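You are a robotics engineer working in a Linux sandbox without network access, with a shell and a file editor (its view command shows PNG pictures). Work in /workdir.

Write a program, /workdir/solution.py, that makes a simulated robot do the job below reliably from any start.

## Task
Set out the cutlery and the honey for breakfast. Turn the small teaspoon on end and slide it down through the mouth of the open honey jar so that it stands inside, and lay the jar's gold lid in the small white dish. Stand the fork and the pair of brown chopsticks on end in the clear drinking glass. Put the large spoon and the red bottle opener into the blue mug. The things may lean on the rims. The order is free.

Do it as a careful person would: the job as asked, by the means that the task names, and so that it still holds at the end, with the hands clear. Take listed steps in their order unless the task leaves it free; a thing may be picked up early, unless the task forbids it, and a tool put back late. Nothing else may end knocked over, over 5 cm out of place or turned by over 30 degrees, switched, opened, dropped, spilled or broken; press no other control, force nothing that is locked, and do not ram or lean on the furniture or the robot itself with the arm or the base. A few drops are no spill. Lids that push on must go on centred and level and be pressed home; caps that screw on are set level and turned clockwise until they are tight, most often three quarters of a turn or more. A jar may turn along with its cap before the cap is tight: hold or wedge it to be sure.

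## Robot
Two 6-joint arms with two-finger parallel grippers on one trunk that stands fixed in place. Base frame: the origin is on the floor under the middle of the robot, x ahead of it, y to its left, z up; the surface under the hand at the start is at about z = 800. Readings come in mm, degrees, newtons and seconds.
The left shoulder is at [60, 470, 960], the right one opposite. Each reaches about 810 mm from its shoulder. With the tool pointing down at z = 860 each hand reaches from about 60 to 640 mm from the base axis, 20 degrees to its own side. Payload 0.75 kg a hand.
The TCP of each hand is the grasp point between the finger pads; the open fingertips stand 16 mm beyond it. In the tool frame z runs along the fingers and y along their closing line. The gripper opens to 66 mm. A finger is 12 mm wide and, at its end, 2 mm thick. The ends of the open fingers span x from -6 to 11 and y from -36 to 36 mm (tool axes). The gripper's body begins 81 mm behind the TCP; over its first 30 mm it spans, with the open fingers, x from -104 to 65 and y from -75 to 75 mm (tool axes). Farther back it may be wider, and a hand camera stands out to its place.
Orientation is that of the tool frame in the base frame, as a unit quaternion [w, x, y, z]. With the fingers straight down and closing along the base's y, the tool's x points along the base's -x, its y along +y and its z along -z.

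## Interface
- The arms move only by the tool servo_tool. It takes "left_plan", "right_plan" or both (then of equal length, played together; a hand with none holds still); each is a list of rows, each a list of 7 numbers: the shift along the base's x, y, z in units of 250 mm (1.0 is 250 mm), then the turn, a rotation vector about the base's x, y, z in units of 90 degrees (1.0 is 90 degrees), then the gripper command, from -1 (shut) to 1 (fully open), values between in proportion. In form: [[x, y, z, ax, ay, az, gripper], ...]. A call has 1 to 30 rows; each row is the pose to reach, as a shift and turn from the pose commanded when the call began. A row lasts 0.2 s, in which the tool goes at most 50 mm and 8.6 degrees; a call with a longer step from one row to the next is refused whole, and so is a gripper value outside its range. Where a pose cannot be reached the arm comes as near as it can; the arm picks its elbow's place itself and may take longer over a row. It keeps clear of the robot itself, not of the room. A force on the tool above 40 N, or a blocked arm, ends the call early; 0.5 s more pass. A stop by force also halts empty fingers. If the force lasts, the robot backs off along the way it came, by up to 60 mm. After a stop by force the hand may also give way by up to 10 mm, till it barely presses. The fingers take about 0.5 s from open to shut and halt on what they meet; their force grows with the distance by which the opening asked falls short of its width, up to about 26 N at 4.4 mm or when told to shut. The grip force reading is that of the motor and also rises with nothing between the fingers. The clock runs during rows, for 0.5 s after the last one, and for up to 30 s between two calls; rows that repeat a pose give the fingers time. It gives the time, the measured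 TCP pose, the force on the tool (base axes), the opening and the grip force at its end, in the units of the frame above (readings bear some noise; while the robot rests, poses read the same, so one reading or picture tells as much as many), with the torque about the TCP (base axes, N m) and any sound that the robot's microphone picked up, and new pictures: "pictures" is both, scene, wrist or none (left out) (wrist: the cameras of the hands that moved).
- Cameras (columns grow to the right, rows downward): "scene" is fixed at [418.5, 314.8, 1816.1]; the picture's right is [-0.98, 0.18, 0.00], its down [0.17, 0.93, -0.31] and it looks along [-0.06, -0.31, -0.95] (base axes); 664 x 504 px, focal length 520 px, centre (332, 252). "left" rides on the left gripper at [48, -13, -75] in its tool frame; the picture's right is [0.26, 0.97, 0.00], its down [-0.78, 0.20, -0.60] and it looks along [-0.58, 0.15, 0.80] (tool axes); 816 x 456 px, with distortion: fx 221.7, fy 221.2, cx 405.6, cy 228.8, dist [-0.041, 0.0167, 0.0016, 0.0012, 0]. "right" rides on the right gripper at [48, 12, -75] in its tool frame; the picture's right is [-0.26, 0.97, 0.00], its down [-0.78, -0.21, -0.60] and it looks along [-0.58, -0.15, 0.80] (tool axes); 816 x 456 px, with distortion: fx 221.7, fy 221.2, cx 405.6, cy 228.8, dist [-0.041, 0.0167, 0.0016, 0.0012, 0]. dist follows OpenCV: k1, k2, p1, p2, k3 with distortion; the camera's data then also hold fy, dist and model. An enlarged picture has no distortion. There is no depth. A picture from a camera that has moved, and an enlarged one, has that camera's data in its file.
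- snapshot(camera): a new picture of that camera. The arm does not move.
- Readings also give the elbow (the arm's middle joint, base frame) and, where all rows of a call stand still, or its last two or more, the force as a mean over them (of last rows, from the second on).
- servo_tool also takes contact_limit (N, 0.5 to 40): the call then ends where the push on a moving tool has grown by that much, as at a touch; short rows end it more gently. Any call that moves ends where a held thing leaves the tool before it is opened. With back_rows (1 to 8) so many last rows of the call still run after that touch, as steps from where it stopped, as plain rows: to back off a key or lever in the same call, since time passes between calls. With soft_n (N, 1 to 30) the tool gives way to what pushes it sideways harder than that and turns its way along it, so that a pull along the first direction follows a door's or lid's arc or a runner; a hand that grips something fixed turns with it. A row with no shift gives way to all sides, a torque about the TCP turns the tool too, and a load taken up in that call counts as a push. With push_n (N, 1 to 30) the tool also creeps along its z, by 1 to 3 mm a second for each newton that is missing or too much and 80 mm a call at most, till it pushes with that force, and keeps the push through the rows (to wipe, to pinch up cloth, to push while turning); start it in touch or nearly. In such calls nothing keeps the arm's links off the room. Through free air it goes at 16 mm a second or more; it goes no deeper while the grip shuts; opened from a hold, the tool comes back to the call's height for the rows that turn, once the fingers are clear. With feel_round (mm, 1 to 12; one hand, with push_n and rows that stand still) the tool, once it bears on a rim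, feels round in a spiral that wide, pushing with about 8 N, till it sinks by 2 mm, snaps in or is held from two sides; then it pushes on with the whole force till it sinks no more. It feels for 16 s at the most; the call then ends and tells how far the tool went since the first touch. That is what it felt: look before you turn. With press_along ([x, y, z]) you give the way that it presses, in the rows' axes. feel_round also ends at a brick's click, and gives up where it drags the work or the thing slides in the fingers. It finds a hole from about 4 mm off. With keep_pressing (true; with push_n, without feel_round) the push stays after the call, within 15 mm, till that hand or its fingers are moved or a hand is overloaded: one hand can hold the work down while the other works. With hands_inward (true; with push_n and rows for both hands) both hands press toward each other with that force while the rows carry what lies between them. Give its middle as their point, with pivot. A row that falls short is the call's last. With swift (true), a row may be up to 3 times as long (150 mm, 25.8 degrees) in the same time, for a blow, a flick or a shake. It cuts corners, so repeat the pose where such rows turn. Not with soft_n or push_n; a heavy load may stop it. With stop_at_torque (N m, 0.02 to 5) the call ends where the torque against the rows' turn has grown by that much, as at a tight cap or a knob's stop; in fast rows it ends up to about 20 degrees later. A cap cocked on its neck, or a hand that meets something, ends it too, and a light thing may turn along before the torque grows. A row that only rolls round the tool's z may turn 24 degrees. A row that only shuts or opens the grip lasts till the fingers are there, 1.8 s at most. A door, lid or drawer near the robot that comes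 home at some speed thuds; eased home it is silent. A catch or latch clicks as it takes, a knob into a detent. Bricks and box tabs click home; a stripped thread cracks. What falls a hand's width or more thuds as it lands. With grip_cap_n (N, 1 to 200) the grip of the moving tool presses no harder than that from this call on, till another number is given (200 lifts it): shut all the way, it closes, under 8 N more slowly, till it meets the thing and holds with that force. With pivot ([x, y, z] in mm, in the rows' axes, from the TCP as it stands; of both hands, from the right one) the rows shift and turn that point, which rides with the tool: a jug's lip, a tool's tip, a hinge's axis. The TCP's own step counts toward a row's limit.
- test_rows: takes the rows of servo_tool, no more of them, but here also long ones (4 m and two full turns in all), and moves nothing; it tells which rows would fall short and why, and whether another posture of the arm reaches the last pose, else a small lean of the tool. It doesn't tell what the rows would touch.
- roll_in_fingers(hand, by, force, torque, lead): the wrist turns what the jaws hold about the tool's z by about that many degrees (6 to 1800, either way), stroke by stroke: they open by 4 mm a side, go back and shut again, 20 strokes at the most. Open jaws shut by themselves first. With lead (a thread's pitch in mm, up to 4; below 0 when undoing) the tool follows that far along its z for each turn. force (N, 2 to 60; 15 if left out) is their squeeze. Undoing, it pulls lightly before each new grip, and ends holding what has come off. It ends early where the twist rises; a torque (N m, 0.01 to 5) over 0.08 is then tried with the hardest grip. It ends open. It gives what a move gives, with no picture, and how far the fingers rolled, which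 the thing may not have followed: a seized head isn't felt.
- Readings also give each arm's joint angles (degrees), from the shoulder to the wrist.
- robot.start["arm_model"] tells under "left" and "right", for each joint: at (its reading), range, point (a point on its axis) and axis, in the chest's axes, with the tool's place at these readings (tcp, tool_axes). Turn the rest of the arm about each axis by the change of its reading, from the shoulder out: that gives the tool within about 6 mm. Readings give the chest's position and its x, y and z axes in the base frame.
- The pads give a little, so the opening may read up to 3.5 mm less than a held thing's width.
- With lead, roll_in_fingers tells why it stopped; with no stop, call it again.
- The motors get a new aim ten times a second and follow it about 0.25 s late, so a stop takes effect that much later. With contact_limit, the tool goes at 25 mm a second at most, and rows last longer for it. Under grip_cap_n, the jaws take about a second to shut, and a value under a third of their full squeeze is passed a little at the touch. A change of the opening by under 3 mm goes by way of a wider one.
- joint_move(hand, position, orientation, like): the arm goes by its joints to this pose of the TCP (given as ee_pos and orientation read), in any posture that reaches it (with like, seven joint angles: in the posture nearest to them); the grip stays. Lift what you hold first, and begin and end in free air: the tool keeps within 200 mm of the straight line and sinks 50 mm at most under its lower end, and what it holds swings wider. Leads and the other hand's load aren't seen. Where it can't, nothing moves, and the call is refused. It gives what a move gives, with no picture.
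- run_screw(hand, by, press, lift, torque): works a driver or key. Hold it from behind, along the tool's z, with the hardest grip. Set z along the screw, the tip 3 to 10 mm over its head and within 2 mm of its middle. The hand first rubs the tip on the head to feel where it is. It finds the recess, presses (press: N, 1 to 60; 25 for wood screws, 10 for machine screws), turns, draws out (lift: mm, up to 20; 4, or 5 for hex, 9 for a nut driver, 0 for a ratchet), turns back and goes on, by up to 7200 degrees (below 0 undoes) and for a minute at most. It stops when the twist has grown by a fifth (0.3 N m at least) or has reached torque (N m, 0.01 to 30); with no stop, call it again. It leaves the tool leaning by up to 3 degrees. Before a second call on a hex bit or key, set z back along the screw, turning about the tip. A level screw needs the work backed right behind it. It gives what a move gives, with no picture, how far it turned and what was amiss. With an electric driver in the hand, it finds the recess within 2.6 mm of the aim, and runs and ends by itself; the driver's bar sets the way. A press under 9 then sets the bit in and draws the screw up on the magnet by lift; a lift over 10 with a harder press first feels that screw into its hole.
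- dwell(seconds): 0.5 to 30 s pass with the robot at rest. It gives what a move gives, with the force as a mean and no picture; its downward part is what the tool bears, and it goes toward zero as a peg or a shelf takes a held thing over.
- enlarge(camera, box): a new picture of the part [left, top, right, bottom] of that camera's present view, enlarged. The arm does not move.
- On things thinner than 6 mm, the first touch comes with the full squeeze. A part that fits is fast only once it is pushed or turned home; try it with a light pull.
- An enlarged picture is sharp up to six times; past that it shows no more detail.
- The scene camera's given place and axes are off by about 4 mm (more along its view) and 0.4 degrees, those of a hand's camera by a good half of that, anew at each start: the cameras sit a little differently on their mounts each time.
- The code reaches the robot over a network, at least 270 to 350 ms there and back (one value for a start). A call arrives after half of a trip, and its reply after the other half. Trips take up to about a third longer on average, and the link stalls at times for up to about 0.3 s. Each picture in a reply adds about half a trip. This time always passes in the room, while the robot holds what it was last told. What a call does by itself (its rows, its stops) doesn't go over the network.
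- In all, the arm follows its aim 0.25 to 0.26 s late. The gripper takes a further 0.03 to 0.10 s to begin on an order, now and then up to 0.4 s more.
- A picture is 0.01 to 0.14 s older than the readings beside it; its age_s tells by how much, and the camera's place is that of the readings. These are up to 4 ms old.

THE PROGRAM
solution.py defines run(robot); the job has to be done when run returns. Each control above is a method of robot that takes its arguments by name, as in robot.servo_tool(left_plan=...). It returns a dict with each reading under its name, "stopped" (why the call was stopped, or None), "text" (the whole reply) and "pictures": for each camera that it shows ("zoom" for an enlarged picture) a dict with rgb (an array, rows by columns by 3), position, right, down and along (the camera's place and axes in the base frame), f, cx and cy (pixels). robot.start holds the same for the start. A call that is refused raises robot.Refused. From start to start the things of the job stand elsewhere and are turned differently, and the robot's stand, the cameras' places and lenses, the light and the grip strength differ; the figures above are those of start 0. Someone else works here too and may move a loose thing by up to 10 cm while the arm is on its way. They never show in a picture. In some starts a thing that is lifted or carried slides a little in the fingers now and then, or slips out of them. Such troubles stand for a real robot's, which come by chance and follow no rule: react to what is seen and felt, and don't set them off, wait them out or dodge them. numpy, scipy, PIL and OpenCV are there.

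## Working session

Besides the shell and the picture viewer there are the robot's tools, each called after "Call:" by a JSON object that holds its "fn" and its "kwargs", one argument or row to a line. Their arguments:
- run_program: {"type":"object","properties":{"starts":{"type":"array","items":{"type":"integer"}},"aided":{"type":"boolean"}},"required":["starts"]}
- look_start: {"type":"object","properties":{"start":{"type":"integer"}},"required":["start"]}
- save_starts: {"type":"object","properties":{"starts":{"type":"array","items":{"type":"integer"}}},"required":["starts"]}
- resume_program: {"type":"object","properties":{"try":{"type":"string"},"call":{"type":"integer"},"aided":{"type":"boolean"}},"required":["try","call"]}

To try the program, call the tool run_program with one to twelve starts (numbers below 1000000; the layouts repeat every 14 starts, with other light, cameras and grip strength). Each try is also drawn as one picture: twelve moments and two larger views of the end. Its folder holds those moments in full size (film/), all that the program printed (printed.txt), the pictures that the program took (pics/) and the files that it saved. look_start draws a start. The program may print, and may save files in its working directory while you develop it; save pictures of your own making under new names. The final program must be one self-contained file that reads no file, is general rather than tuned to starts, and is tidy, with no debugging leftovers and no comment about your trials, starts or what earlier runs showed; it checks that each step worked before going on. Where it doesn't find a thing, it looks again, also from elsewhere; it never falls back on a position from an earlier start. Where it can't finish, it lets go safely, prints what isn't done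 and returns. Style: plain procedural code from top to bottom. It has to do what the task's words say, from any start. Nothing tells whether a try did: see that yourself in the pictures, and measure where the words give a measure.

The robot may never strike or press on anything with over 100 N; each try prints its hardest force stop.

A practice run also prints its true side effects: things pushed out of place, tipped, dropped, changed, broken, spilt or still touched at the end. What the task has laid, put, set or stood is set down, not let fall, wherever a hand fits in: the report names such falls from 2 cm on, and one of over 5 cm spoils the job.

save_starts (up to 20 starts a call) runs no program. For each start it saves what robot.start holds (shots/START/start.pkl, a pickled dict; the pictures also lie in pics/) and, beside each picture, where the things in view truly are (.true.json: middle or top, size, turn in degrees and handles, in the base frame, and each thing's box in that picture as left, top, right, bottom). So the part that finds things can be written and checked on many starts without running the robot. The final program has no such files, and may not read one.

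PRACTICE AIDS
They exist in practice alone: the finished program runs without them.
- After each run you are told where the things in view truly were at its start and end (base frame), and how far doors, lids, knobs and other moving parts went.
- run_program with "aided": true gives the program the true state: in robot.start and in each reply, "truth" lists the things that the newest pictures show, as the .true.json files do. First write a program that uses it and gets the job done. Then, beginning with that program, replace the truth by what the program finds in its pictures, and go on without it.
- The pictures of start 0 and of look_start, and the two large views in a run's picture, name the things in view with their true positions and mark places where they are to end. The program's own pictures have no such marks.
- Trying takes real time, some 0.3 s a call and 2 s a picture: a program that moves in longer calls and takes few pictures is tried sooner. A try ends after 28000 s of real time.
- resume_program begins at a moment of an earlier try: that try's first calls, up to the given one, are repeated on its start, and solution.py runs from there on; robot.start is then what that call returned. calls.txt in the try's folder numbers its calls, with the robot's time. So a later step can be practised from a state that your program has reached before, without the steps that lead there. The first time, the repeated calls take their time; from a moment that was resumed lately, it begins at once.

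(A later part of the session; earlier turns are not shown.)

View /workdir/pics/m0.png

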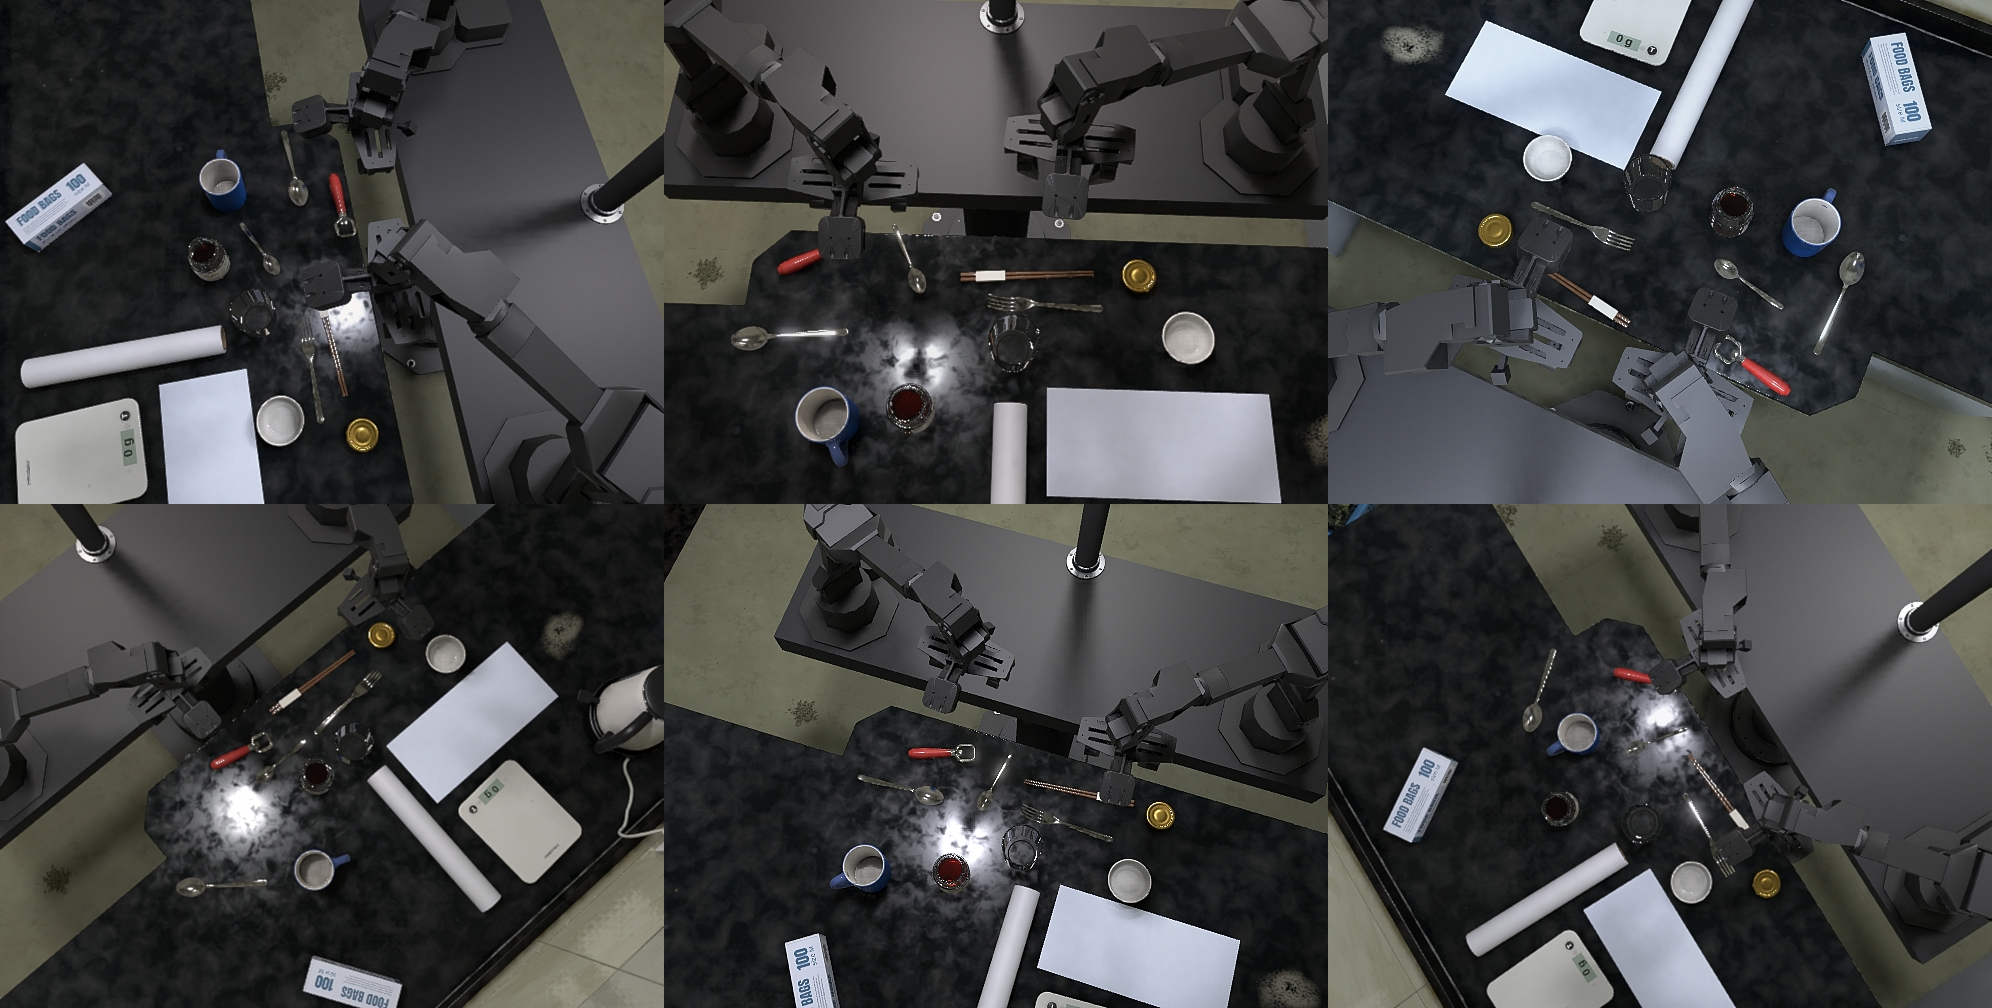

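View /workdir/pics/m1.png

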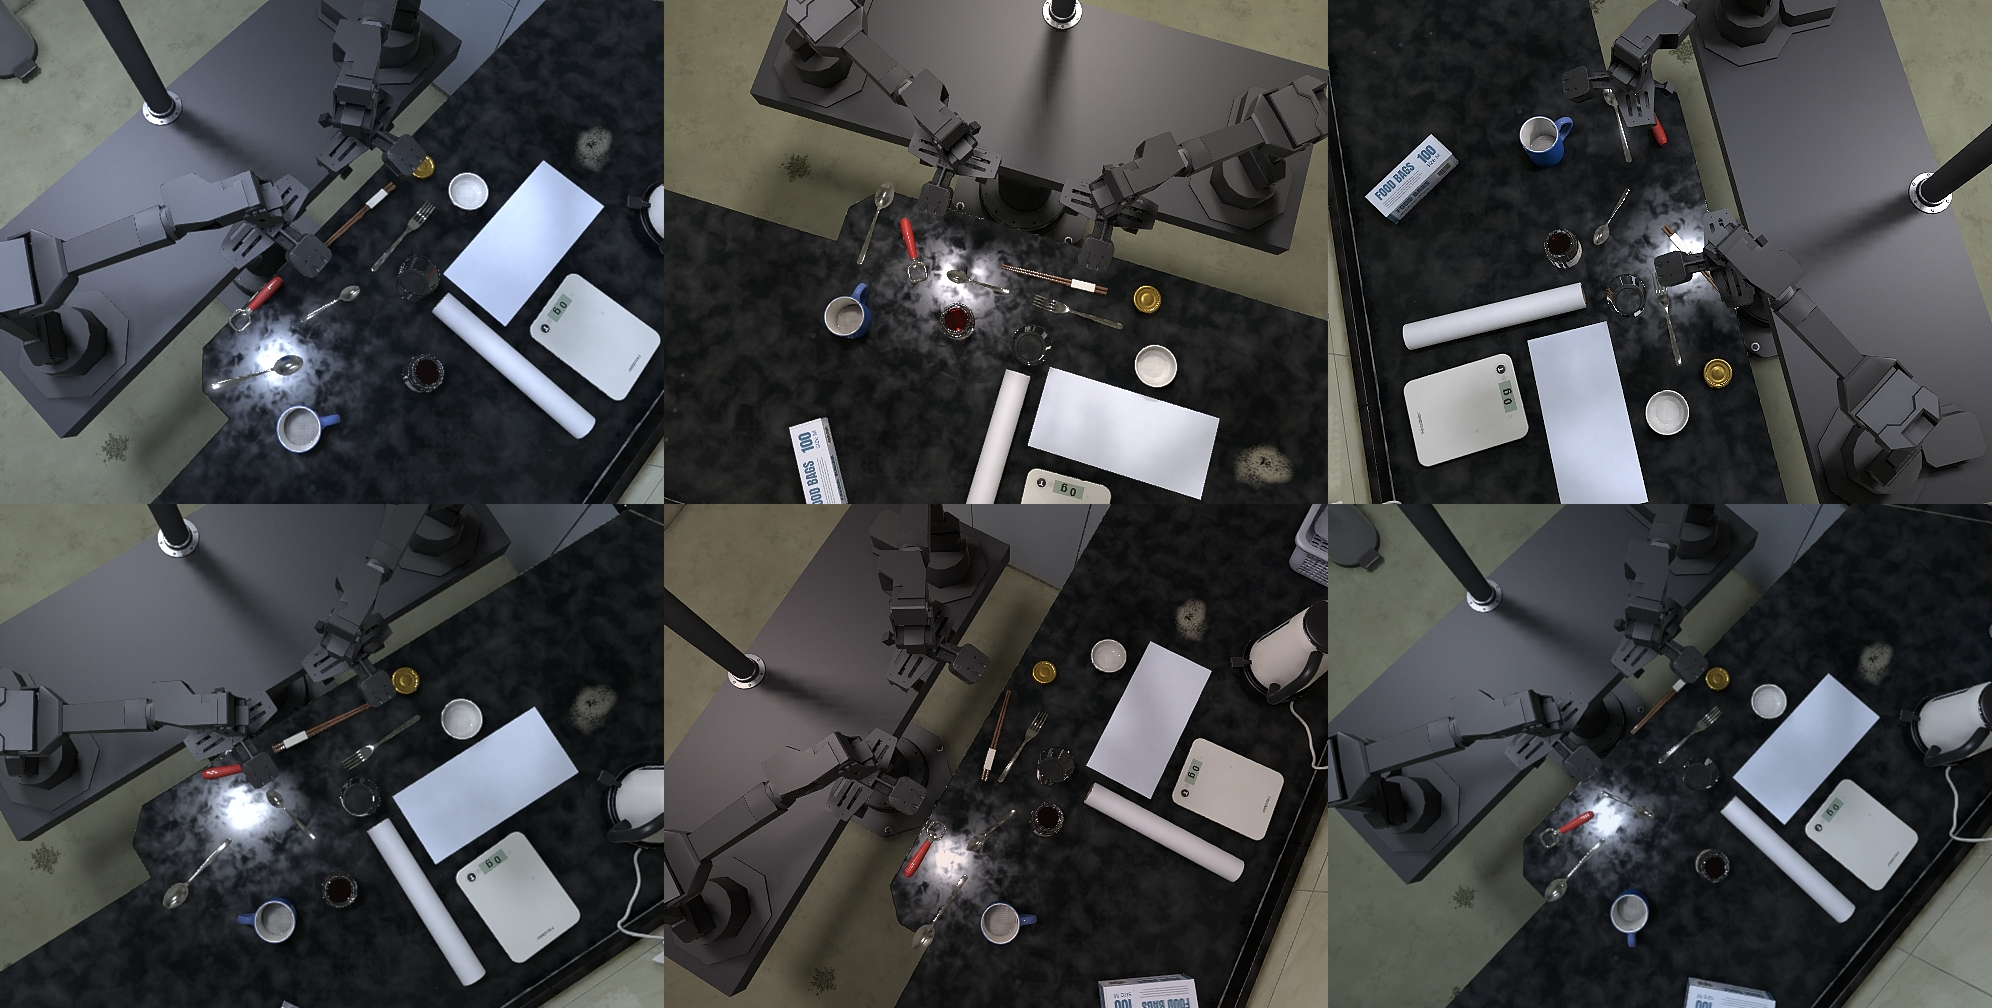

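```bash
cd /workdir; python3 -c "
import json,pickle
names=['teaspoon','honey jar','lid','dip dish','fork','chopsticks','tumbler','spoon','bottle opener','mug']
T={}
for i in range(14):
    d={}
    for c in ['scene','left','right']:
        for t in json.load(open(f'shots/{i}/pics/000_{c}.true.json'))['things']:
            if 'centre' in t: d[t['name']]=t
    T[i]=d
for n in names:
    print(n)
    for i in range(14):
        t=T[i].get(n)
        print('  ',i,None if t is None else (t['centre'],t['size'],t['yaw'],t['foot_top_z'],t.get('handles')))
print(set(k for d in T.values() for k in d))
for i in range(14):
    s=pickle.load(open(f'shots/{i}/start.pkl','rb'))
    p=s['pictures']
    print(i,s['left_ee_pos'],s['right_ee_pos'],s['chest position'],p['scene']['position'],p['scene']['f'],p['left']['f'],p['right']['f'],p['left']['dist'])
"
```

```text
teaspoon
   0 ([496.0, -40.0, 807.0], [140.0, 29.0, 14.0], 115.0, [800.0, 814.0], [[504.0, -58.0, 807.0]])
   1 ([289.0, -149.0, 807.0], [140.0, 29.0, 14.0], 25.0, [800.0, 814.0], [[271.0, -157.0, 807.0]])
   2 ([500.0, -136.0, 807.0], [140.0, 29.0, 14.0], 79.0, [800.0, 814.0], [[496.0, -155.0, 807.0]])
   3 ([430.0, 0.0, 807.0], [140.0, 29.0, 14.0], -90.0, [800.0, 814.0], [[430.0, 19.0, 807.0]])
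   4 ([340.0, -41.0, 807.0], [140.0, 29.0, 14.0], -11.0, [800.0, 814.0], [[321.0, -38.0, 807.0]])
   5 ([398.0, -81.0, 807.0], [140.0, 29.0, 14.0], -11.0, [800.0, 814.0], [[379.0, -77.0, 807.0]])
   6 ([372.0, -68.0, 807.0], [140.0, 29.0, 14.0], 72.0, [800.0, 814.0], [[366.0, -87.0, 807.0]])
   7 ([430.0, 0.0, 807.0], [140.0, 29.0, 14.0], -90.0, [800.0, 814.0], [[430.0, 19.0, 807.0]])
   8 ([442.0, -117.0, 807.0], [140.0, 29.0, 14.0], 48.0, [800.0, 814.0], [[429.0, -131.0, 807.0]])
   9 ([423.0, -106.0, 807.0], [140.0, 29.0, 14.0], -167.0, [800.0, 814.0], [[442.0, -102.0, 807.0]])
   10 ([482.0, -43.0, 807.0], [140.0, 29.0, 14.0], -111.0, [800.0, 814.0], [[489.0, -25.0, 807.0]])
   11 ([412.0, -128.0, 807.0], [140.0, 29.0, 14.0], 18.0, [800.0, 814.0], [[394.0, -134.0, 807.0]])
   12 ([380.0, -100.0, 807.0], [140.0, 29.0, 14.0], -90.0, [800.0, 814.0], [[380.0, -81.0, 807.0]])
   13 ([464.0, -36.0, 807.0], [140.0, 29.0, 14.0], 79.0, [800.0, 814.0], [[460.0, -55.0, 807.0]])
honey jar
   0 ([593.0, -22.0, 848.0], [70.0, 70.0, 96.0], 171.0, [800.0, 896.0], None)
   1 ([547.0, -120.0, 848.0], [70.0, 70.0, 96.0], -168.0, [800.0, 896.0], None)
   2 ([596.0, -60.0, 848.0], [70.0, 70.0, 96.0], 61.0, [800.0, 896.0], None)
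   3 ([509.0, 34.0, 848.0], [70.0, 70.0, 96.0], -4.0, [800.0, 896.0], None)
   4 ([551.0, -64.0, 848.0], [70.0, 70.0, 96.0], 134.0, [800.0, 896.0], None)
   5 None
   6 ([600.0, -49.0, 848.0], [70.0, 70.0, 96.0], 74.0, [800.0, 896.0], None)
   7 ([522.0, -14.0, 848.0], [70.0, 70.0, 96.0], 67.0, [800.0, 896.0], None)
   8 ([555.0, -66.0, 848.0], [70.0, 70.0, 96.0], -82.0, [800.0, 896.0], None)
   9 ([603.0, -101.0, 848.0], [70.0, 70.0, 96.0], 89.0, [800.0, 896.0], None)
   10 ([577.0, 32.0, 848.0], [70.0, 70.0, 96.0], 76.0, [800.0, 896.0], None)
   11 None
   12 ([623.0, -80.0, 848.0], [70.0, 70.0, 96.0], -143.0, [800.0, 896.0], None)
   13 ([564.0, 13.0, 848.0], [70.0, 70.0, 96.0], -156.0, [800.0, 896.0], None)
lid
   0 ([360.0, 350.0, 807.0], [60.0, 59.0, 14.0], -90.0, [800.0, 814.0], None)
   1 ([310.0, 250.0, 807.0], [60.0, 59.0, 14.0], -90.0, [800.0, 814.0], None)
   2 ([410.0, 300.0, 807.0], [60.0, 59.0, 14.0], -90.0, [800.0, 814.0], None)
   3 ([360.0, 350.0, 807.0], [60.0, 59.0, 14.0], -90.0, [800.0, 814.0], None)
   4 ([310.0, 300.0, 807.0], [60.0, 59.0, 14.0], -90.0, [800.0, 814.0], None)
   5 ([360.0, 300.0, 807.0], [60.0, 59.0, 14.0], -90.0, [800.0, 814.0], None)
   6 ([310.0, 300.0, 807.0], [60.0, 59.0, 14.0], -90.0, [800.0, 814.0], None)
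   7 ([360.0, 350.0, 807.0], [60.0, 59.0, 14.0], -90.0, [800.0, 814.0], None)
   8 ([310.0, 250.0, 807.0], [60.0, 59.0, 14.0], -90.0, [800.0, 814.0], None)
   9 ([310.0, 250.0, 807.0], [60.0, 59.0, 14.0], -90.0, [800.0, 814.0], None)
   10 ([410.0, 350.0, 807.0], [60.0, 59.0, 14.0], -90.0, [800.0, 814.0], None)
   11 ([360.0, 250.0, 807.0], [60.0, 59.0, 14.0], -90.0, [800.0, 814.0], None)
   12 ([310.0, 250.0, 807.0], [60.0, 59.0, 14.0], -90.0, [800.0, 814.0], None)
   13 ([360.0, 350.0, 807.0], [60.0, 59.0, 14.0], -90.0, [800.0, 814.0], None)
dip dish
   0 ([501.0, 299.0, 815.0], [85.0, 83.0, 30.0], 94.0, [800.0, 830.0], None)
   1 ([419.0, 322.0, 815.0], [85.0, 83.0, 30.0], 36.0, [800.0, 830.0], None)
   2 ([560.0, 270.0, 815.0], [85.0, 83.0, 30.0], -90.0, [800.0, 830.0], None)
   3 ([487.0, 423.0, 815.0], [85.0, 83.0, 30.0], 83.0, [800.0, 830.0], None)
   4 ([460.0, 270.0, 815.0], [85.0, 83.0, 30.0], -90.0, [800.0, 830.0], None)
   5 ([493.0, 212.0, 815.0], [85.0, 83.0, 30.0], -100.0, [800.0, 830.0], None)
   6 ([426.0, 315.0, 815.0], [85.0, 83.0, 30.0], 168.0, [800.0, 830.0], None)
   7 ([490.0, 398.0, 815.0], [85.0, 83.0, 30.0], 128.0, [800.0, 830.0], None)
   8 ([426.0, 300.0, 815.0], [85.0, 83.0, 30.0], -80.0, [800.0, 830.0], None)
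   9 ([443.0, 301.0, 815.0], [85.0, 83.0, 30.0], 93.0, [800.0, 830.0], None)
   10 ([528.0, 455.0, 815.0], [85.0, 83.0, 30.0], -34.0, [800.0, 830.0], None)
   11 ([491.0, 287.0, 815.0], [85.0, 83.0, 30.0], -13.0, [800.0, 830.0], None)
   12 ([431.0, 299.0, 815.0], [85.0, 83.0, 30.0], 150.0, [800.0, 830.0], None)
   13 ([486.0, 439.0, 815.0], [85.0, 83.0, 30.0], 120.0, [800.0, 830.0], None)
fork
   0 ([430.0, 220.0, 811.0], [195.0, 25.0, 22.0], -90.0, [800.0, 822.0], [[430.0, 247.0, 807.0]])
   1 ([366.0, 91.0, 811.0], [195.0, 25.0, 22.0], -91.0, [800.0, 822.0], [[366.0, 118.0, 807.0]])
   2 ([480.0, 170.0, 811.0], [195.0, 25.0, 22.0], -90.0, [800.0, 822.0], [[480.0, 197.0, 807.0]])
   3 ([425.0, 192.0, 811.0], [195.0, 25.0, 22.0], 94.0, [800.0, 822.0], [[427.0, 165.0, 807.0]])
   4 ([384.0, 125.0, 811.0], [195.0, 25.0, 22.0], -91.0, [800.0, 822.0], [[385.0, 152.0, 807.0]])
   5 ([411.0, 145.0, 811.0], [195.0, 25.0, 22.0], 88.0, [800.0, 822.0], [[410.0, 118.0, 807.0]])
   6 ([386.0, 144.0, 811.0], [195.0, 25.0, 22.0], 91.0, [800.0, 822.0], [[387.0, 117.0, 807.0]])
   7 ([430.0, 220.0, 811.0], [195.0, 25.0, 22.0], -90.0, [800.0, 822.0], [[430.0, 247.0, 807.0]])
   8 ([380.0, 120.0, 811.0], [195.0, 25.0, 22.0], -90.0, [800.0, 822.0], [[380.0, 147.0, 807.0]])
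   9 ([393.0, 138.0, 811.0], [195.0, 25.0, 22.0], -88.0, [800.0, 822.0], [[392.0, 165.0, 807.0]])
   10 ([450.0, 159.0, 811.0], [195.0, 25.0, 22.0], 86.0, [800.0, 822.0], [[448.0, 132.0, 807.0]])
   11 ([407.0, 95.0, 811.0], [195.0, 25.0, 22.0], 85.0, [800.0, 822.0], [[404.0, 68.0, 807.0]])
   12 ([338.0, 169.0, 811.0], [195.0, 25.0, 22.0], 0.0, [800.0, 822.0], [[311.0, 169.0, 807.0]])
   13 ([430.0, 220.0, 811.0], [195.0, 25.0, 22.0], -90.0, [800.0, 822.0], [[430.0, 247.0, 807.0]])
chopsticks
   0 ([386.0, 163.0, 804.0], [230.0, 17.0, 8.0], 95.0, [800.0, 809.0], None)
   1 ([313.0, 59.0, 804.0], [230.0, 17.0, 8.0], 94.0, [800.0, 809.0], None)
   2 ([375.0, 136.0, 804.0], [230.0, 17.0, 8.0], 80.0, [800.0, 809.0], None)
   3 ([340.0, 166.0, 804.0], [230.0, 17.0, 8.0], 87.0, [800.0, 809.0], None)
   4 ([310.0, 129.0, 804.0], [230.0, 17.0, 8.0], -85.0, [800.0, 809.0], None)
   5 ([344.0, 96.0, 804.0], [230.0, 17.0, 8.0], -85.0, [800.0, 809.0], None)
   6 ([283.0, 112.0, 804.0], [230.0, 17.0, 8.0], -94.0, [800.0, 809.0], None)
   7 ([374.0, 151.0, 804.0], [230.0, 17.0, 8.0], -87.0, [800.0, 809.0], None)
   8 ([290.0, 32.0, 804.0], [230.0, 17.0, 8.0], 117.0, [800.0, 809.0], None)
   9 ([300.0, 48.0, 804.0], [230.0, 17.0, 8.0], 84.0, [800.0, 809.0], None)
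   10 ([383.0, 159.0, 804.0], [230.0, 17.0, 8.0], 104.0, [800.0, 809.0], None)
   11 ([300.0, 119.0, 804.0], [230.0, 17.0, 8.0], -90.0, [800.0, 809.0], None)
   12 ([290.0, 17.0, 804.0], [230.0, 17.0, 8.0], -109.0, [800.0, 809.0], None)
   13 ([335.0, 116.0, 804.0], [230.0, 17.0, 8.0], -62.0, [800.0, 809.0], None)
tumbler
   0 ([517.0, 105.0, 846.0], [80.0, 78.0, 92.0], -27.0, [800.0, 892.0], None)
   1 ([444.0, 37.0, 846.0], [80.0, 78.0, 92.0], 108.0, [800.0, 892.0], None)
   2 ([579.0, 87.0, 846.0], [80.0, 78.0, 92.0], -94.0, [800.0, 892.0], None)
   3 ([509.0, 135.0, 846.0], [80.0, 78.0, 92.0], -167.0, [800.0, 892.0], None)
   4 ([467.0, 53.0, 846.0], [80.0, 78.0, 92.0], -65.0, [800.0, 892.0], None)
   5 ([515.0, 54.0, 846.0], [80.0, 78.0, 92.0], -81.0, [800.0, 892.0], None)
   6 ([470.0, 80.0, 846.0], [80.0, 78.0, 92.0], -90.0, [800.0, 892.0], None)
   7 ([527.0, 143.0, 846.0], [80.0, 78.0, 92.0], 9.0, [800.0, 892.0], None)
   8 ([450.0, 65.0, 846.0], [80.0, 78.0, 92.0], 99.0, [800.0, 892.0], None)
   9 ([470.0, 30.0, 846.0], [80.0, 78.0, 92.0], -90.0, [800.0, 892.0], None)
   10 ([538.0, 141.0, 846.0], [80.0, 78.0, 92.0], 23.0, [800.0, 892.0], None)
   11 ([490.0, 36.0, 846.0], [80.0, 78.0, 92.0], 177.0, [800.0, 892.0], None)
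   12 ([467.0, 43.0, 846.0], [80.0, 78.0, 92.0], -95.0, [800.0, 892.0], None)
   13 ([511.0, 121.0, 846.0], [80.0, 78.0, 92.0], -79.0, [800.0, 892.0], None)
spoon
   0 ([401.0, -208.0, 809.0], [189.0, 39.0, 18.0], 93.0, [800.0, 818.0], [[402.0, -234.0, 808.0]])
   1 ([433.0, -332.0, 809.0], [189.0, 39.0, 18.0], -83.0, [800.0, 818.0], [[430.0, -306.0, 808.0]])
   2 ([532.0, -284.0, 809.0], [189.0, 39.0, 18.0], -1.0, [800.0, 818.0], [[506.0, -284.0, 808.0]])
   3 ([551.0, -265.0, 809.0], [189.0, 39.0, 18.0], -128.0, [800.0, 818.0], [[567.0, -244.0, 808.0]])
   4 ([412.0, -226.0, 809.0], [189.0, 39.0, 18.0], 91.0, [800.0, 818.0], [[413.0, -252.0, 808.0]])
   5 ([552.0, -304.0, 809.0], [189.0, 39.0, 18.0], 42.0, [800.0, 818.0], [[533.0, -322.0, 808.0]])
   6 ([361.0, -270.0, 809.0], [189.0, 39.0, 18.0], 58.0, [800.0, 818.0], [[347.0, -293.0, 808.0]])
   7 ([371.0, -252.0, 809.0], [189.0, 39.0, 18.0], 177.0, [800.0, 818.0], [[397.0, -253.0, 808.0]])
   8 ([380.0, -320.0, 809.0], [189.0, 39.0, 18.0], -90.0, [800.0, 818.0], [[380.0, -294.0, 808.0]])
   9 ([423.0, -329.0, 809.0], [189.0, 39.0, 18.0], -75.0, [800.0, 818.0], [[416.0, -304.0, 808.0]])
   10 ([471.0, -252.0, 809.0], [189.0, 39.0, 18.0], -96.0, [800.0, 818.0], [[474.0, -226.0, 808.0]])
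   11 ([430.0, -320.0, 809.0], [189.0, 39.0, 18.0], -90.0, [800.0, 818.0], [[430.0, -294.0, 808.0]])
   12 ([360.0, -318.0, 809.0], [189.0, 39.0, 18.0], 0.0, [800.0, 818.0], [[334.0, -318.0, 808.0]])
   13 ([514.0, -261.0, 809.0], [189.0, 39.0, 18.0], -1.0, [800.0, 818.0], [[488.0, -261.0, 808.0]])
bottle opener
   0 ([317.0, -101.0, 812.0], [140.0, 41.0, 23.0], 92.0, [800.0, 823.0], [[318.0, -132.0, 811.0]])
   1 ([290.0, -304.0, 812.0], [140.0, 41.0, 23.0], 119.0, [800.0, 823.0], [[305.0, -331.0, 811.0]])
   2 ([375.0, -194.0, 812.0], [140.0, 41.0, 23.0], 79.0, [800.0, 823.0], [[368.0, -225.0, 811.0]])
   3 ([360.0, -54.0, 812.0], [140.0, 41.0, 23.0], 77.0, [800.0, 823.0], [[353.0, -84.0, 811.0]])
   4 ([315.0, -167.0, 812.0], [140.0, 41.0, 23.0], 110.0, [800.0, 823.0], [[325.0, -197.0, 811.0]])
   5 ([348.0, -205.0, 812.0], [140.0, 41.0, 23.0], 136.0, [800.0, 823.0], [[370.0, -227.0, 811.0]])
   6 ([258.0, -169.0, 812.0], [140.0, 41.0, 23.0], -91.0, [800.0, 823.0], [[259.0, -138.0, 811.0]])
   7 ([404.0, -156.0, 812.0], [140.0, 41.0, 23.0], 32.0, [800.0, 823.0], [[377.0, -172.0, 811.0]])
   8 ([309.0, -313.0, 812.0], [140.0, 41.0, 23.0], -82.0, [800.0, 823.0], [[305.0, -282.0, 811.0]])
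   9 ([282.0, -153.0, 812.0], [140.0, 41.0, 23.0], 69.0, [800.0, 823.0], [[271.0, -182.0, 811.0]])
   10 ([370.0, -154.0, 812.0], [140.0, 41.0, 23.0], 87.0, [800.0, 823.0], [[368.0, -185.0, 811.0]])
   11 ([348.0, -265.0, 812.0], [140.0, 41.0, 23.0], -107.0, [800.0, 823.0], [[357.0, -235.0, 811.0]])
   12 ([283.0, -205.0, 812.0], [140.0, 41.0, 23.0], -125.0, [800.0, 823.0], [[301.0, -180.0, 811.0]])
   13 ([372.0, -177.0, 812.0], [140.0, 41.0, 23.0], 177.0, [800.0, 823.0], [[403.0, -179.0, 811.0]])
mug
   0 ([543.0, -184.0, 847.0], [116.0, 78.0, 95.0], -94.0, [800.0, 895.0], [[539.0, -237.0, 855.0]])
   1 ([582.0, -234.0, 847.0], [116.0, 78.0, 95.0], 23.0, [800.0, 895.0], [[632.0, -213.0, 855.0]])
   2 ([637.0, -192.0, 847.0], [116.0, 78.0, 95.0], -8.0, [800.0, 895.0], [[690.0, -199.0, 855.0]])
   3 None
   4 None
   5 ([548.0, -170.0, 847.0], [116.0, 78.0, 95.0], 0.0, [800.0, 895.0], [[601.0, -170.0, 855.0]])
   6 ([504.0, -267.0, 847.0], [116.0, 78.0, 95.0], 56.0, [800.0, 895.0], [[534.0, -223.0, 855.0]])
   7 ([563.0, -224.0, 847.0], [116.0, 78.0, 95.0], 173.0, [800.0, 895.0], [[510.0, -217.0, 855.0]])
   8 ([531.0, -301.0, 847.0], [116.0, 78.0, 95.0], -156.0, [800.0, 895.0], [[482.0, -323.0, 855.0]])
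   9 ([576.0, -252.0, 847.0], [116.0, 78.0, 95.0], -123.0, [800.0, 895.0], [[547.0, -297.0, 855.0]])
   10 ([605.0, -193.0, 847.0], [116.0, 78.0, 95.0], 33.0, [800.0, 895.0], [[650.0, -165.0, 855.0]])
   11 ([596.0, -301.0, 847.0], [116.0, 78.0, 95.0], -43.0, [800.0, 895.0], [[635.0, -338.0, 855.0]])
   12 ([575.0, -285.0, 847.0], [116.0, 78.0, 95.0], 81.0, [800.0, 895.0], [[583.0, -232.0, 855.0]])
   13 ([584.0, -161.0, 847.0], [116.0, 78.0, 95.0], 88.0, [800.0, 895.0], [[586.0, -108.0, 855.0]])
{'chopsticks', 'lid', 'large folded baking paper sheet', 'fork', 'honey jar', 'dip dish', 'mug', 'teaspoon', 'spoon', 'bottle opener', 'tumbler'}
0 [305.5, 179.2, 1128.8] [280.0, -73.4, 1081.0] [-0.1, -0.1, 959.9] [ 418.5  314.8 1816.1] 520.0 221.7 221.7 [-0.041   0.0167  0.0016  0.0012  0.    ]
1 [276.0, 90.4, 1114.6] [314.0, -164.4, 1081.2] [-0.0, 0.1, 960.1] [ 661.9   10.7 1870.4] 651.2 221.7 221.7 [-0.041   0.0167  0.0016  0.0012  0.    ]
2 [271.4, 103.1, 1121.2] [274.8, -92.4, 1080.6] [0.0, 0.1, 959.9] [ 267.1  -78.9 1897.7] 651.6 221.7 221.7 [-0.041   0.0167  0.0016  0.0012  0.    ]
3 [366.3, 285.5, 1081.7] [279.0, -80.1, 1110.6] [-0.0, -0.1, 959.9] [ 671.2  -66.4 2289.9] 692.4 221.7 221.7 [-0.041   0.0167  0.0016  0.0012  0.    ]
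4 [312.9, 166.5, 1081.4] [269.5, -108.1, 1126.6] [0.1, 0.1, 960.1] [ 730.8   94.4 2187.3] 692.4 221.7 221.7 [-0.041   0.0167  0.0016  0.0012  0.    ]
5 [314.9, 162.9, 1081.5] [263.5, -121.7, 1081.2] [-0.1, 0.1, 959.9] [ 473.2   51.4 2286.4] 692.4 221.7 221.7 [-0.041   0.0167  0.0016  0.0012  0.    ]
6 [267.9, 111.7, 1081.4] [273.4, -97.8, 1081.2] [-0.1, 0.0, 960.1] [ 499.9 -206.2 1851. ] 511.1 221.7 221.7 [-0.041   0.0167  0.0016  0.0012  0.    ]
7 [302.4, 185.7, 1118.1] [281.4, -70.1, 1080.6] [-0.1, -0.0, 960.1] [ 622.5  106.9 2258. ] 692.4 221.7 221.7 [-0.041   0.0167  0.0016  0.0012  0.    ]
8 [276.0, 89.6, 1079.8] [353.6, -223.5, 1081.5] [0.0, 0.1, 959.9] [ 427.4  275.6 2215.6] 692.4 221.7 221.7 [-0.041   0.0167  0.0016  0.0012  0.    ]
9 [263.7, 121.6, 1080.7] [270.6, -103.9, 1081.4] [-0.1, 0.1, 960.1] [ 518.8  -71.9 2252.1] 692.4 221.7 221.7 [-0.041   0.0167  0.0016  0.0012  0.    ]
10 [261.3, 127.0, 1125.1] [274.5, -92.6, 1081.0] [-0.1, 0.0, 959.9] [ 530.4 -114.5 1918.8] 486.5 221.7 221.7 [-0.041   0.0167  0.0016  0.0012  0.    ]
11 [271.4, 102.3, 1080.8] [261.5, -125.4, 1081.0] [-0.1, -0.1, 959.9] [ 505.  -108.9 1884.3] 447.2 221.7 221.7 [-0.041   0.0167  0.0016  0.0012  0.    ]
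12 [269.3, 108.8, 1081.0] [309.4, -172.2, 1082.5] [-0.1, 0.0, 960.0] [ 569.9  -44.8 1906.3] 604.6 221.7 221.7 [-0.041   0.0167  0.0016  0.0012  0.    ]
13 [345.5, 236.9, 1081.6] [280.7, -73.0, 1081.1] [0.1, 0.1, 960.0] [ 684.6  149.4 1911.7] 633.3 221.7 221.7 [-0.041   0.0167  0.0016  0.0012  0.    ]
```

```bash
mkdir -p /workdir/dev && cd /workdir && cat > dev/kin.py <<'EOF'
import numpy as np
from scipy.spatial.transform import Rotation as Rot
SIDE = {"left": -1.0, "right": 1.0}
SHOULDER = {"left": np.array([60., 470., 960.]), "right": np.array([60., -470., 960.])}
UPPER, FORE, HAND, BEND = 305.9, 300.0, 200.0, 11.25
LIMITS = np.array([[-175, 175], [-104, 70], [2, 178], [-175, 175], [-105, 126], [-175, 175]], float)
def rz(a):
    c, s = np.cos(np.radians(a)), np.sin(np.radians(a)); return np.array([[c, -s, 0], [s, c, 0], [0, 0, 1]])
def ry(a):
    c, s = np.cos(np.radians(a)), np.sin(np.radians(a)); return np.array([[c, 0, s], [0, 1, 0], [-s, 0, c]])
def fk(hand, q):
    s = SIDE[hand]
    B = rz(s*q[0]); F = B @ ry(q[1]+q[2]); R = F @ rz(s*q[3]) @ ry(q[4]) @ rz(s*q[5])
    e = SHOULDER[hand] + UPPER*(B @ ry(q[1]+BEND))[:, 2]
    return e + FORE*F[:, 2] + HAND*R[:, 2], R
def ik(hand, p, R):
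    s = SIDE[hand]
    w = p - HAND*R[:, 2] - SHOULDER[hand]
    d = np.linalg.norm(w)
    c = (d*d-UPPER**2-FORE**2)/(2*UPPER*FORE)
    if abs(c) > 1: return []
    k = np.arccos(c)
    az = np.degrees(np.arctan2(w[1], w[0]))
    up = np.degrees(np.arctan2(np.hypot(w[0], w[1]), w[2]) - np.arctan2(FORE*np.sin(k), UPPER+FORE*c))
    q1, q2 = up-BEND, np.degrees(k)+BEND
    M = (rz(az) @ ry(q1+q2)).T @ R
    out = []
    for f in (1, -1):
        out.append(np.array([s*az, q1, q2, s*np.degrees(np.arctan2(f*M[1, 2], f*M[0, 2])), f*np.degrees(np.arccos(np.clip(M[2, 2], -1, 1))), s*np.degrees(np.arctan2(f*M[2, 1], -f*M[2, 0]))]))
    return [q for q in out if (q >= LIMITS[:, 0]).all() and (q <= LIMITS[:, 1]).all()]
def quat(R):
    x, y, z, w = Rot.from_matrix(R).as_quat(); return [float(w), float(x), float(y), float(z)]
def mat(q): return Rot.from_quat([q[1], q[2], q[3], q[0]]).as_matrix()
def tool(az, tilt, roll=0):
    return rz(az) @ ry(180-tilt) @ rz(roll)
def six(j): return np.array(j)[[0, 1, 3, 4, 5, 6]]
def seven(q): return [float(v) for v in (q[0], q[1], 0, q[2], q[3], q[4], q[5])]
EOF
python3 -c "
import sys; sys.path.insert(0,'dev')
from kin import *
import pickle
for i in range(4):
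    s=pickle.load(open(f'shots/{i}/start.pkl','rb'))
    for h in SIDE:
        q=six(s[h+'_joint angles']); p,R=fk(h,q)
        print(p-s[h+'_ee_pos'], np.degrees(Rot.from_matrix(R@mat(s[h+'_orientation']).T).as_rotvec()), ik(h,p,R)[0]-q)
"
cat > solution.py <<'EOF'
import sys, pickle, time
sys.path.insert(0, '/workdir/dev')
from kin import *
LOG = []
def keep(tag, r):
    LOG.append((tag, r)); return r
def jm(robot, hand, p, R):
    qs = ik(hand, np.array(p, float), R)
    if not qs:
        print('no ik', hand, p); return None
    try:
        r = robot.joint_move(hand=hand, position=[float(v) for v in p], orientation=quat(R), like=seven(qs[0]))
    except robot.Refused as e:
        print('refused', e); return None
    print(hand, 'q', qs[0].round(0), 't', r['t'], 'err', (np.array(r[hand+'_ee_pos'])-p).round(1), np.degrees(Rot.from_matrix(mat(r[hand+'_orientation'])@R.T).as_rotvec()).round(1), r[hand+'_wrist_force'], r['stopped'])
    return keep('move', r)
def run(robot):
    keep('start', robot.start)
    r = jm(robot, 'left', [250, 520, 1050], tool(-30, 10))
    print(r['text'])
    jm(robot, 'right', [250, -520, 1050], tool(30, 10))
    r = keep('scene', robot.snapshot(camera='scene'))
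    print(r['text'], r.keys())
    c = r['pictures']['scene']
    def px(P):
        d = np.array(P)-c['position']; return np.array([c['cx']+c['f']*(d@c['right'])/(d@c['along']), c['cy']+c['f']*(d@c['down'])/(d@c['along'])])
    for x in (330, 570):
        for y in (-300, 0, 300):
            u, v = px([x, y, 800])
            u = np.clip(u, 111, 664-111); v = np.clip(v, 84, 504-84)
            r = keep('zoom', robot.enlarge(camera='scene', box=[int(u-110), int(v-84), int(u+111), int(v+84)]))
    print(r['text'], {k: v for k, v in r['pictures']['zoom'].items() if k != 'rgb'}, r['pictures']['zoom']['rgb'].shape)
    for hand, sg in (('right', -1), ('left', 1)):
        for p, R in [([400, sg*200, 980], tool(0, 0)), ([400, sg*200, 900], tool(-sg*90, 25, 0)), ([380, sg*200, 900], tool(sg*90, 25, 0)), ([350, sg*200, 900], tool(180, 20, 0)),
                     ([350, sg*200, 900], tool(0, 25, 0)), ([400, sg*100, 1030], tool(-sg*45, 65, 0)), ([550, sg*50, 1030], tool(-sg*45, 65, 0)), ([550, sg*200, 1030], tool(-sg*20, 80, 0)), ([550, sg*200, 1050], tool(-sg*50, 60, 180))]:
            if jm(robot, hand, p, R) is None: continue
            keep('wrist_'+hand, robot.snapshot(camera=hand))
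        r = keep('wzoom_'+hand, robot.enlarge(camera=hand, box=[204, 0, 612, 228]))
        print(r['text'], {k: v for k, v in r['pictures']['zoom'].items() if k != 'rgb'}, r['pictures']['zoom']['rgb'].shape)
        keep('scene', robot.snapshot(camera='scene'))
        jm(robot, hand, [250, sg*520, 1050], tool(-sg*30, 10))
    pickle.dump(LOG, open('log.pkl', 'wb'))
EOF
```

```text
[ 0.08954165 -0.336604   -0.4657179 ] [ 0.08939688  0.13266179 -0.12621383] [ 0.00000000e+00  1.24344979e-14 -5.68434189e-14 -1.26287869e-15
  5.68434189e-14  7.10542736e-15]
[ 0.27739165 -0.1389047  -0.35961436] [ 0.00928368 -0.03197051  0.00657895] [ 7.10542736e-15 -3.19744231e-14  8.52651283e-14 -1.02695630e-15
 -4.26325641e-14  0.00000000e+00]
[ 0.23205723 -0.16481943 -0.08896385] [-0.01243202  0.08635866 -0.01542617] [ 7.10542736e-15  1.42108547e-14 -2.13162821e-14  7.21644966e-16
  0.00000000e+00  7.10542736e-15]
[-0.12160963  0.19799926  0.35163043] [ 0.11166075 -0.07465789 -0.01466412] [ 7.10542736e-15  1.95399252e-14 -2.84217094e-14  4.84552762e-17
  0.00000000e+00  7.10542736e-15]
[0.38680717 0.07448961 0.2217747 ] [-0.08167523 -0.10783389  0.01427041] [-7.10542736e-15  1.77635684e-15  3.55271368e-14  1.90502680e-16
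 -2.84217094e-14  0.00000000e+00]
[ 0.49676312 -0.14459289 -0.1275118 ] [-0.03483525  0.00347345 -0.01450454] [ 7.10542736e-15 -3.55271368e-15  0.00000000e+00 -4.31817719e-16
  1.42108547e-14  7.10542736e-15]
[-0.02996818  0.06859564 -0.42346397] [-0.06915654  0.07870225  0.00741453] [ 0.00000000e+00 -1.31561428e-14  4.26325641e-14 -3.33066907e-16
 -2.84217094e-14  0.00000000e+00]
[ 0.40017558  0.14690624 -0.24499751] [-0.01738608  0.03399809  0.01655838] [-7.10542736e-15 -1.77635684e-14  7.81597009e-14 -5.27355937e-16
 -5.68434189e-14  0.00000000e+00]
```

Call:
{"fn": "run_program", "kwargs": {
  "starts": [0],
  "aided": true
}}

```text
start 0: the program ran to its end; ended at 96 s after 51 calls; force stops 0; side effects: none; picture: runs/002_start0/film.png
truly, at the start (base frame, mm): teaspoon middle [496.0, -40.0, 807.0], turned 115.0 degrees; honey jar top [593.0, -22.0, 804.0], turned 171.0 degrees; fork middle [430.0, 220.0, 811.0], turned -90.0 degrees; tumbler top [517.0, 105.0, 812.0], turned -27.0 degrees; chopsticks middle [386.0, 163.0, 804.0], turned 95.0 degrees; bottle opener middle [317.0, -101.0, 812.0], turned 92.0 degrees; spoon middle [401.0, -208.0, 809.0], turned 93.0 degrees; lid middle [360.0, 350.0, 807.0], turned -90.0 degrees; dip dish middle [501.0, 299.0, 815.0], turned 94.0 degrees; mug middle [543.0, -184.0, 847.0], turned -94.0 degrees; tumbler middle [517.0, 105.0, 846.0], turned -27.0 degrees; honey jar middle [593.0, -22.0, 848.0], turned 171.0 degrees
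truly, at the end (base frame, mm): teaspoon middle [496.0, -40.0, 807.0], turned 115.0 degrees; fork middle [430.0, 220.0, 811.0], turned -90.0 degrees; tumbler top [517.0, 105.0, 812.0], turned -27.0 degrees; chopsticks middle [386.0, 163.0, 804.0], turned 95.0 degrees; bottle opener middle [317.0, -101.0, 812.0], turned 92.0 degrees; mug top [544.0, -166.0, 807.0], turned -94.0 degrees; spoon middle [401.0, -208.0, 809.0], turned 93.0 degrees; lid middle [360.0, 350.0, 807.0], turned -90.0 degrees; dip dish middle [501.0, 299.0, 815.0], turned 94.0 degrees
truly, parts that move: carton flap turns from 0 (shut) to 170 (open) degrees: 0 at the start, 0 to 0 on the way, 0 at the end; kitchen scale tare button slides from 0 (shut) to 2 (open) mm: -0 at the start, -0 to -0 on the way, -0 at the end; front dust tab turns from 0 (shut) to 150 (open) degrees: -0 at the start, -0 to -0 on the way, -0 at the end
.4, 0.0] None
right q [  37.   24.   91.   12.   82. -146.] t 23.7 err [ -2.4  -1.4 -17.1] [-1.6  1.9  0.1] [13.9, 12.6, -3.6] None
right q [ 53.   6. 118. -29.  44.  72.] t 28.1 err [ -1.2  -3.3 -13.8] [-1.8  1.5 -0.2] [9.5, 11.9, -4.0] None
right q [  49.   -0.  119. -139.    5.  141.] t 31.8 err [  1.    2.9 -18.7] [-1.5  1.2  0. ] [9.1, 13.2, -4.0] None
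right q [ 39.  25.  83.  38.   9. -41.] t 36.8 err [-3.5 -0.5 -9.5] [-0.8  1.  -0.1] [-15.6, -6.7, 1.6] None
right q [  34.   12.  113. -151.   29.  157.] t 42.0 err [  1.5   2.9 -24.6] [-1.4  2.5 -0. ] [13.1, 10.8, -4.8] None
right q [ 20.  11.  97.  61.  30. 107.] t 47.8 err [  0.3   0.7 -29.9] [-1.7  2.5  0.3] [2.2, 2.3, -7.8] None
1.92 times; it has an f, cx and cy of its own {'position': array([ 536.7, -237.4, 1102.4]), 'right': array([ 0.6498, -0.7215, -0.2393]), 'down': array([-0.7533, -0.5689, -0.3299]), 'along': array([ 0.1019,  0.3947, -0.9132]), 'f': 425.9, 'cx': 404.7, 'cy': 454.2, 'age_s': 0.022} (453, 816, 3)
right q [-23. -36. 124.   8.  86. -53.] t 52.4 err [ 2.7  0.1 -3.3] [ 0.4  0.9 -0. ] [10.3, -2.9, 3.7] None
left q [38. 16. 84. -0. 80. 38.] t 54.8 err [-3.1  4.3 -5.9] [0.5 1.1 0. ] [-13.4, 11.0, -4.1] None
left q [ 29.  14. 107.  29.  50. -79.] t 57.8 err [ -3.    0.6 -14.9] [ 1.2  1.9 -0.3] [14.4, -8.3, -3.0] None
left q [ 48.  29.  82. -16.  87. 141.] t 62.2 err [-2.1  3.  -5.1] [ 0.5  0.7 -0.1] [-12.8, 14.5, -2.2] None
left q [  37.   24.   91.   12.   82. -146.] t 67.5 err [ -2.3   0.9 -15.7] [ 1.5  1.8 -0. ] [15.2, -13.8, -1.5] None
left q [ 53.   6. 118. -29.  44.  72.] t 71.8 err [ -1.1   2.3 -13.1] [1.5 1.3 0.2] [10.6, -12.6, -2.7] None
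left q [  49.   -0.  119. -139.    5.  141.] t 75.6 err [  0.7  -2.6 -17.1] [ 1.4  1.3 -0.1] [8.8, -12.1, -2.9] None
left q [ 39.  25.  83.  38.   9. -41.] t 80.6 err [ -2.8   0.5 -11.5] [ 0.9  1.1 -0.1] [-17.5, 8.4, 1.4] None
left q [  34.   12.  113. -151.   29.  157.] t 85.9 err [  1.4  -2.7 -22.5] [ 1.3  2.1 -0.1] [14.5, -9.9, -3.8] None
left q [ 20.  11.  97.  61.  30. 107.] t 91.5 err [ -0.6  -0.4 -28.1] [ 1.6  2.7 -0.1] [2.4, -1.5, -5.8] None
1.92 times; it has an f, cx and cy of its own {'position': array([ 536.5,  237. , 1103.2]), 'right': array([-0.6495, -0.7238,  0.2332]), 'down': array([-0.7535,  0.5716, -0.3246]), 'along': array([ 0.1016, -0.3865, -0.9167]), 'f': 425.9, 'cx': 404.7, 'cy': 454.2, 'age_s': 0.019} (453, 816, 3)
left q [-23. -36. 124.   8.  86. -53.] t 96.2 err [ 2.9 -0.1 -2.6] [-0.3  0.3  0. ] [12.3, 2.8, 5.7] None
```

```bash
cd /workdir; ls runs/002_start0 runs/002_start0/pics | head -100; head -c 3000 runs/002_start0/printed.txt; head -8 runs/002_start0/calls.txt; df -h /workdir
```

```text
runs/002_start0:
calls.txt
film
film.png
log.pkl
pics
printed.txt
solution.py

runs/002_start0/pics:
000_left.json
000_left.png
000_right.json
000_right.png
000_scene.json
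000_scene.png
004_scene.json
004_scene.png
005_zoom.json
005_zoom.png
006_zoom.json
006_zoom.png
007_zoom.json
007_zoom.png
008_zoom.json
008_zoom.png
009_zoom.json
009_zoom.png
010_zoom.json
010_zoom.png
013_right.json
013_right.png
015_right.json
015_right.png
018_right.json
018_right.png
021_right.json
021_right.png
023_right.json
023_right.png
026_right.json
026_right.png
028_right.json
028_right.png
031_right.json
031_right.png
034_right.json
034_right.png
035_zoom.json
035_zoom.png
036_scene.json
036_scene.png
040_left.json
040_left.png
042_left.json
042_left.png
045_left.json
045_left.png
048_left.json
048_left.png
050_left.json
050_left.png
053_left.json
053_left.png
055_left.json
055_left.png
058_left.json
058_left.png
061_left.json
061_left.png
062_zoom.json
062_zoom.png
063_scene.json
063_scene.png
left q [-23. -36. 124.   8.  86. -53.] t 2.4 err [ 1.   0.2 -2.7] [-0.3  1.2 -0.2] [10.6, 3.0, 8.5] None
t: 2.4
left_ee_pos: [251.0, 520.2, 1047.3]
left_orientation: [0.075, 0.259, 0.963, -0.028]
left_wrist_force: [10.6, 3.0, 8.5]
left_wrist_torque: [-0.07, 0.39, -0.04]
left_opening: 66.0
left_finger_force: 0.0
left_joint angles: [-22.6, -34.5, 0.0, 123.8, 7.8, 85.9, -53.1]
left_elbow: [-50.6, 423.2, 1239.2]
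right_ee_pos: [280.1, -73.4, 1081.1]
right_orientation: [-0.004, -0.001, 1.0, -0.005]
right_wrist_force: [-3.0, -6.4, -4.2]
right_wrist_torque: [0.36, -0.1, -0.02]
right_opening: 65.9
right_finger_force: 0.0
right_joint angles: [60.9, 20.8, 0.0, 57.3, 0.1, 102.5, 60.8]
right_elbow: [139.3, -328.1, 1221.5]
chest position: [-0.1, -0.1, 959.9]
chest axes: [[1.0, 0.0, 0.0], [0.0, 1.0, 0.0], [0.0, 0.0, 1.0]]
right q [-23. -36. 124.   8.  86. -53.] t 5.1 err [ 1.1 -0.3 -3.7] [ 0.6  1.2 -0.1] [10.0, -2.9, 7.1] None
taken dict_keys(['stopped', 'text', 'taken', 'truth', 'pictures'])
3.00 times; it has an f, cx and cy of its own {'position': array([ 418.5,  314.8, 1816.1]), 'right': array([-0.9834,  0.1814,  0.    ]), 'down': array([ 0.1723,  0.9341, -0.3127]), 'along': array([-0.0567, -0.3075, -0.9498]), 'f': 1559.9, 'cx': 579.5, 'cy': -252.0, 'age_s': 0.042} (504, 664, 3)
right q [38. 16. 84. -0. 80. 38.] t 11.0 err [-2.5 -3.3 -4.6] [-0.5  0.8  0.3] [-12.2, -10.5, -3.4] None
right q [ 29.  14. 107.  29.  50. -79.] t 14.1 err [ -2.9  -1.3 -15.4] [-1.1  1.9  0.2] [14.1, 8.6, -2.2] None
right q [ 48.  29.  82. -16.  87. 141.] t 18.4 err [-2.1 -2.2 -4.7] [-0.2  0.9  0.1] [-10.7, -13.4, 0.0] None
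right q [  37.   24.   91.   12.   82. -146.] t 23.7 err [ -2.4  -1.4 -17.1] [-1.6  1.9  0.1] [13.9, 12.6, -3.6] None
right q [ 53.   6. 118. -29.  44.  72.] t 28.1 err [ -1.2  -3.3 -13.8] [-1.8  1.5 -0.2] [9.5, 11.9, -4.0] None
right q [  49.   -0.  119. -139.    5.  141.] t 31.8 err [  1.    2.9 -18.7] [-1.5  1.2  0. ] [9.1, 13.2, -4.0] None
right q [ 39.  25.  83.  38.   9. -41.] t 36.8 err [-3.5 -0.5 -9.5] [-0.8  1.  -0.1] [-15.6, -6.7, 1.6] None
right q [  34.   12.  113. -151.   29.  157.] t 42.0 err [  1.5   2.9 -24.6] [-1.4  2.5 -0. ] [13.1, 10.8, -4.8] None
right q [ 20.  11.  97.  61.  30. 107.] t 47.8 err [  0.3   0.7 -29.9] [-1.7  2.5  0.3] [2.2, 2.3, -7.8] None
1.92 times; it has an f, cx and cy of its own {'position': array([ 536.7, -237.4, 1102.4]), 'right': array([ 0.6498, -0.7215, -0.2393]), 'down': array([-0.7533, -0.5689, -0.3299]), 'along': array([ 0.1019,  0.3947, -0.9132]), 'f': 425.9, 'cx': 404.7, 'cy': 454.2, 'age_s': 0.022} (453, 816, 3)
right q [-23. -36. 124.   8.  86. -53.] t 52.4 err [ 2.7  0.1 -3.3] [ 0.4  0.9 -0. ] [10.3, -2.9, 3.7] None
left q [38. 16. 84. -0. 80. 38.] t 54.8 err [-3.1  4.3 -5.9] [0.5 1.1 0. ] [-13.4, 11.0, -4.1] None
left q [ 29.  14. 107.  29.  50. -79.] t 57.8 err [ -3.    0.6 -14.9] [ 1.2  1.9 -0.3] [14.4, -8.3, -3.0] None
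left q [ 48.  29.  82. -16.  87. 141.] t 62.2 err [-2.1  3.  -5.1] [ 0.5  0.7 -0.1] [-12.1 2.4 s joint_move
2 5.1 s joint_move
3 5.4 s snapshot
4 6.0 s enlarge
5 6.5 s enlarge
6 7.0 s enlarge
7 7.6 s enlarge
8 8.1 s enlarge
Filesystem      Size  Used Avail Use% Mounted on
/dev/vda        252G  1.5G   80G   2% /
```

View /workdir/runs/002_start0/film.png

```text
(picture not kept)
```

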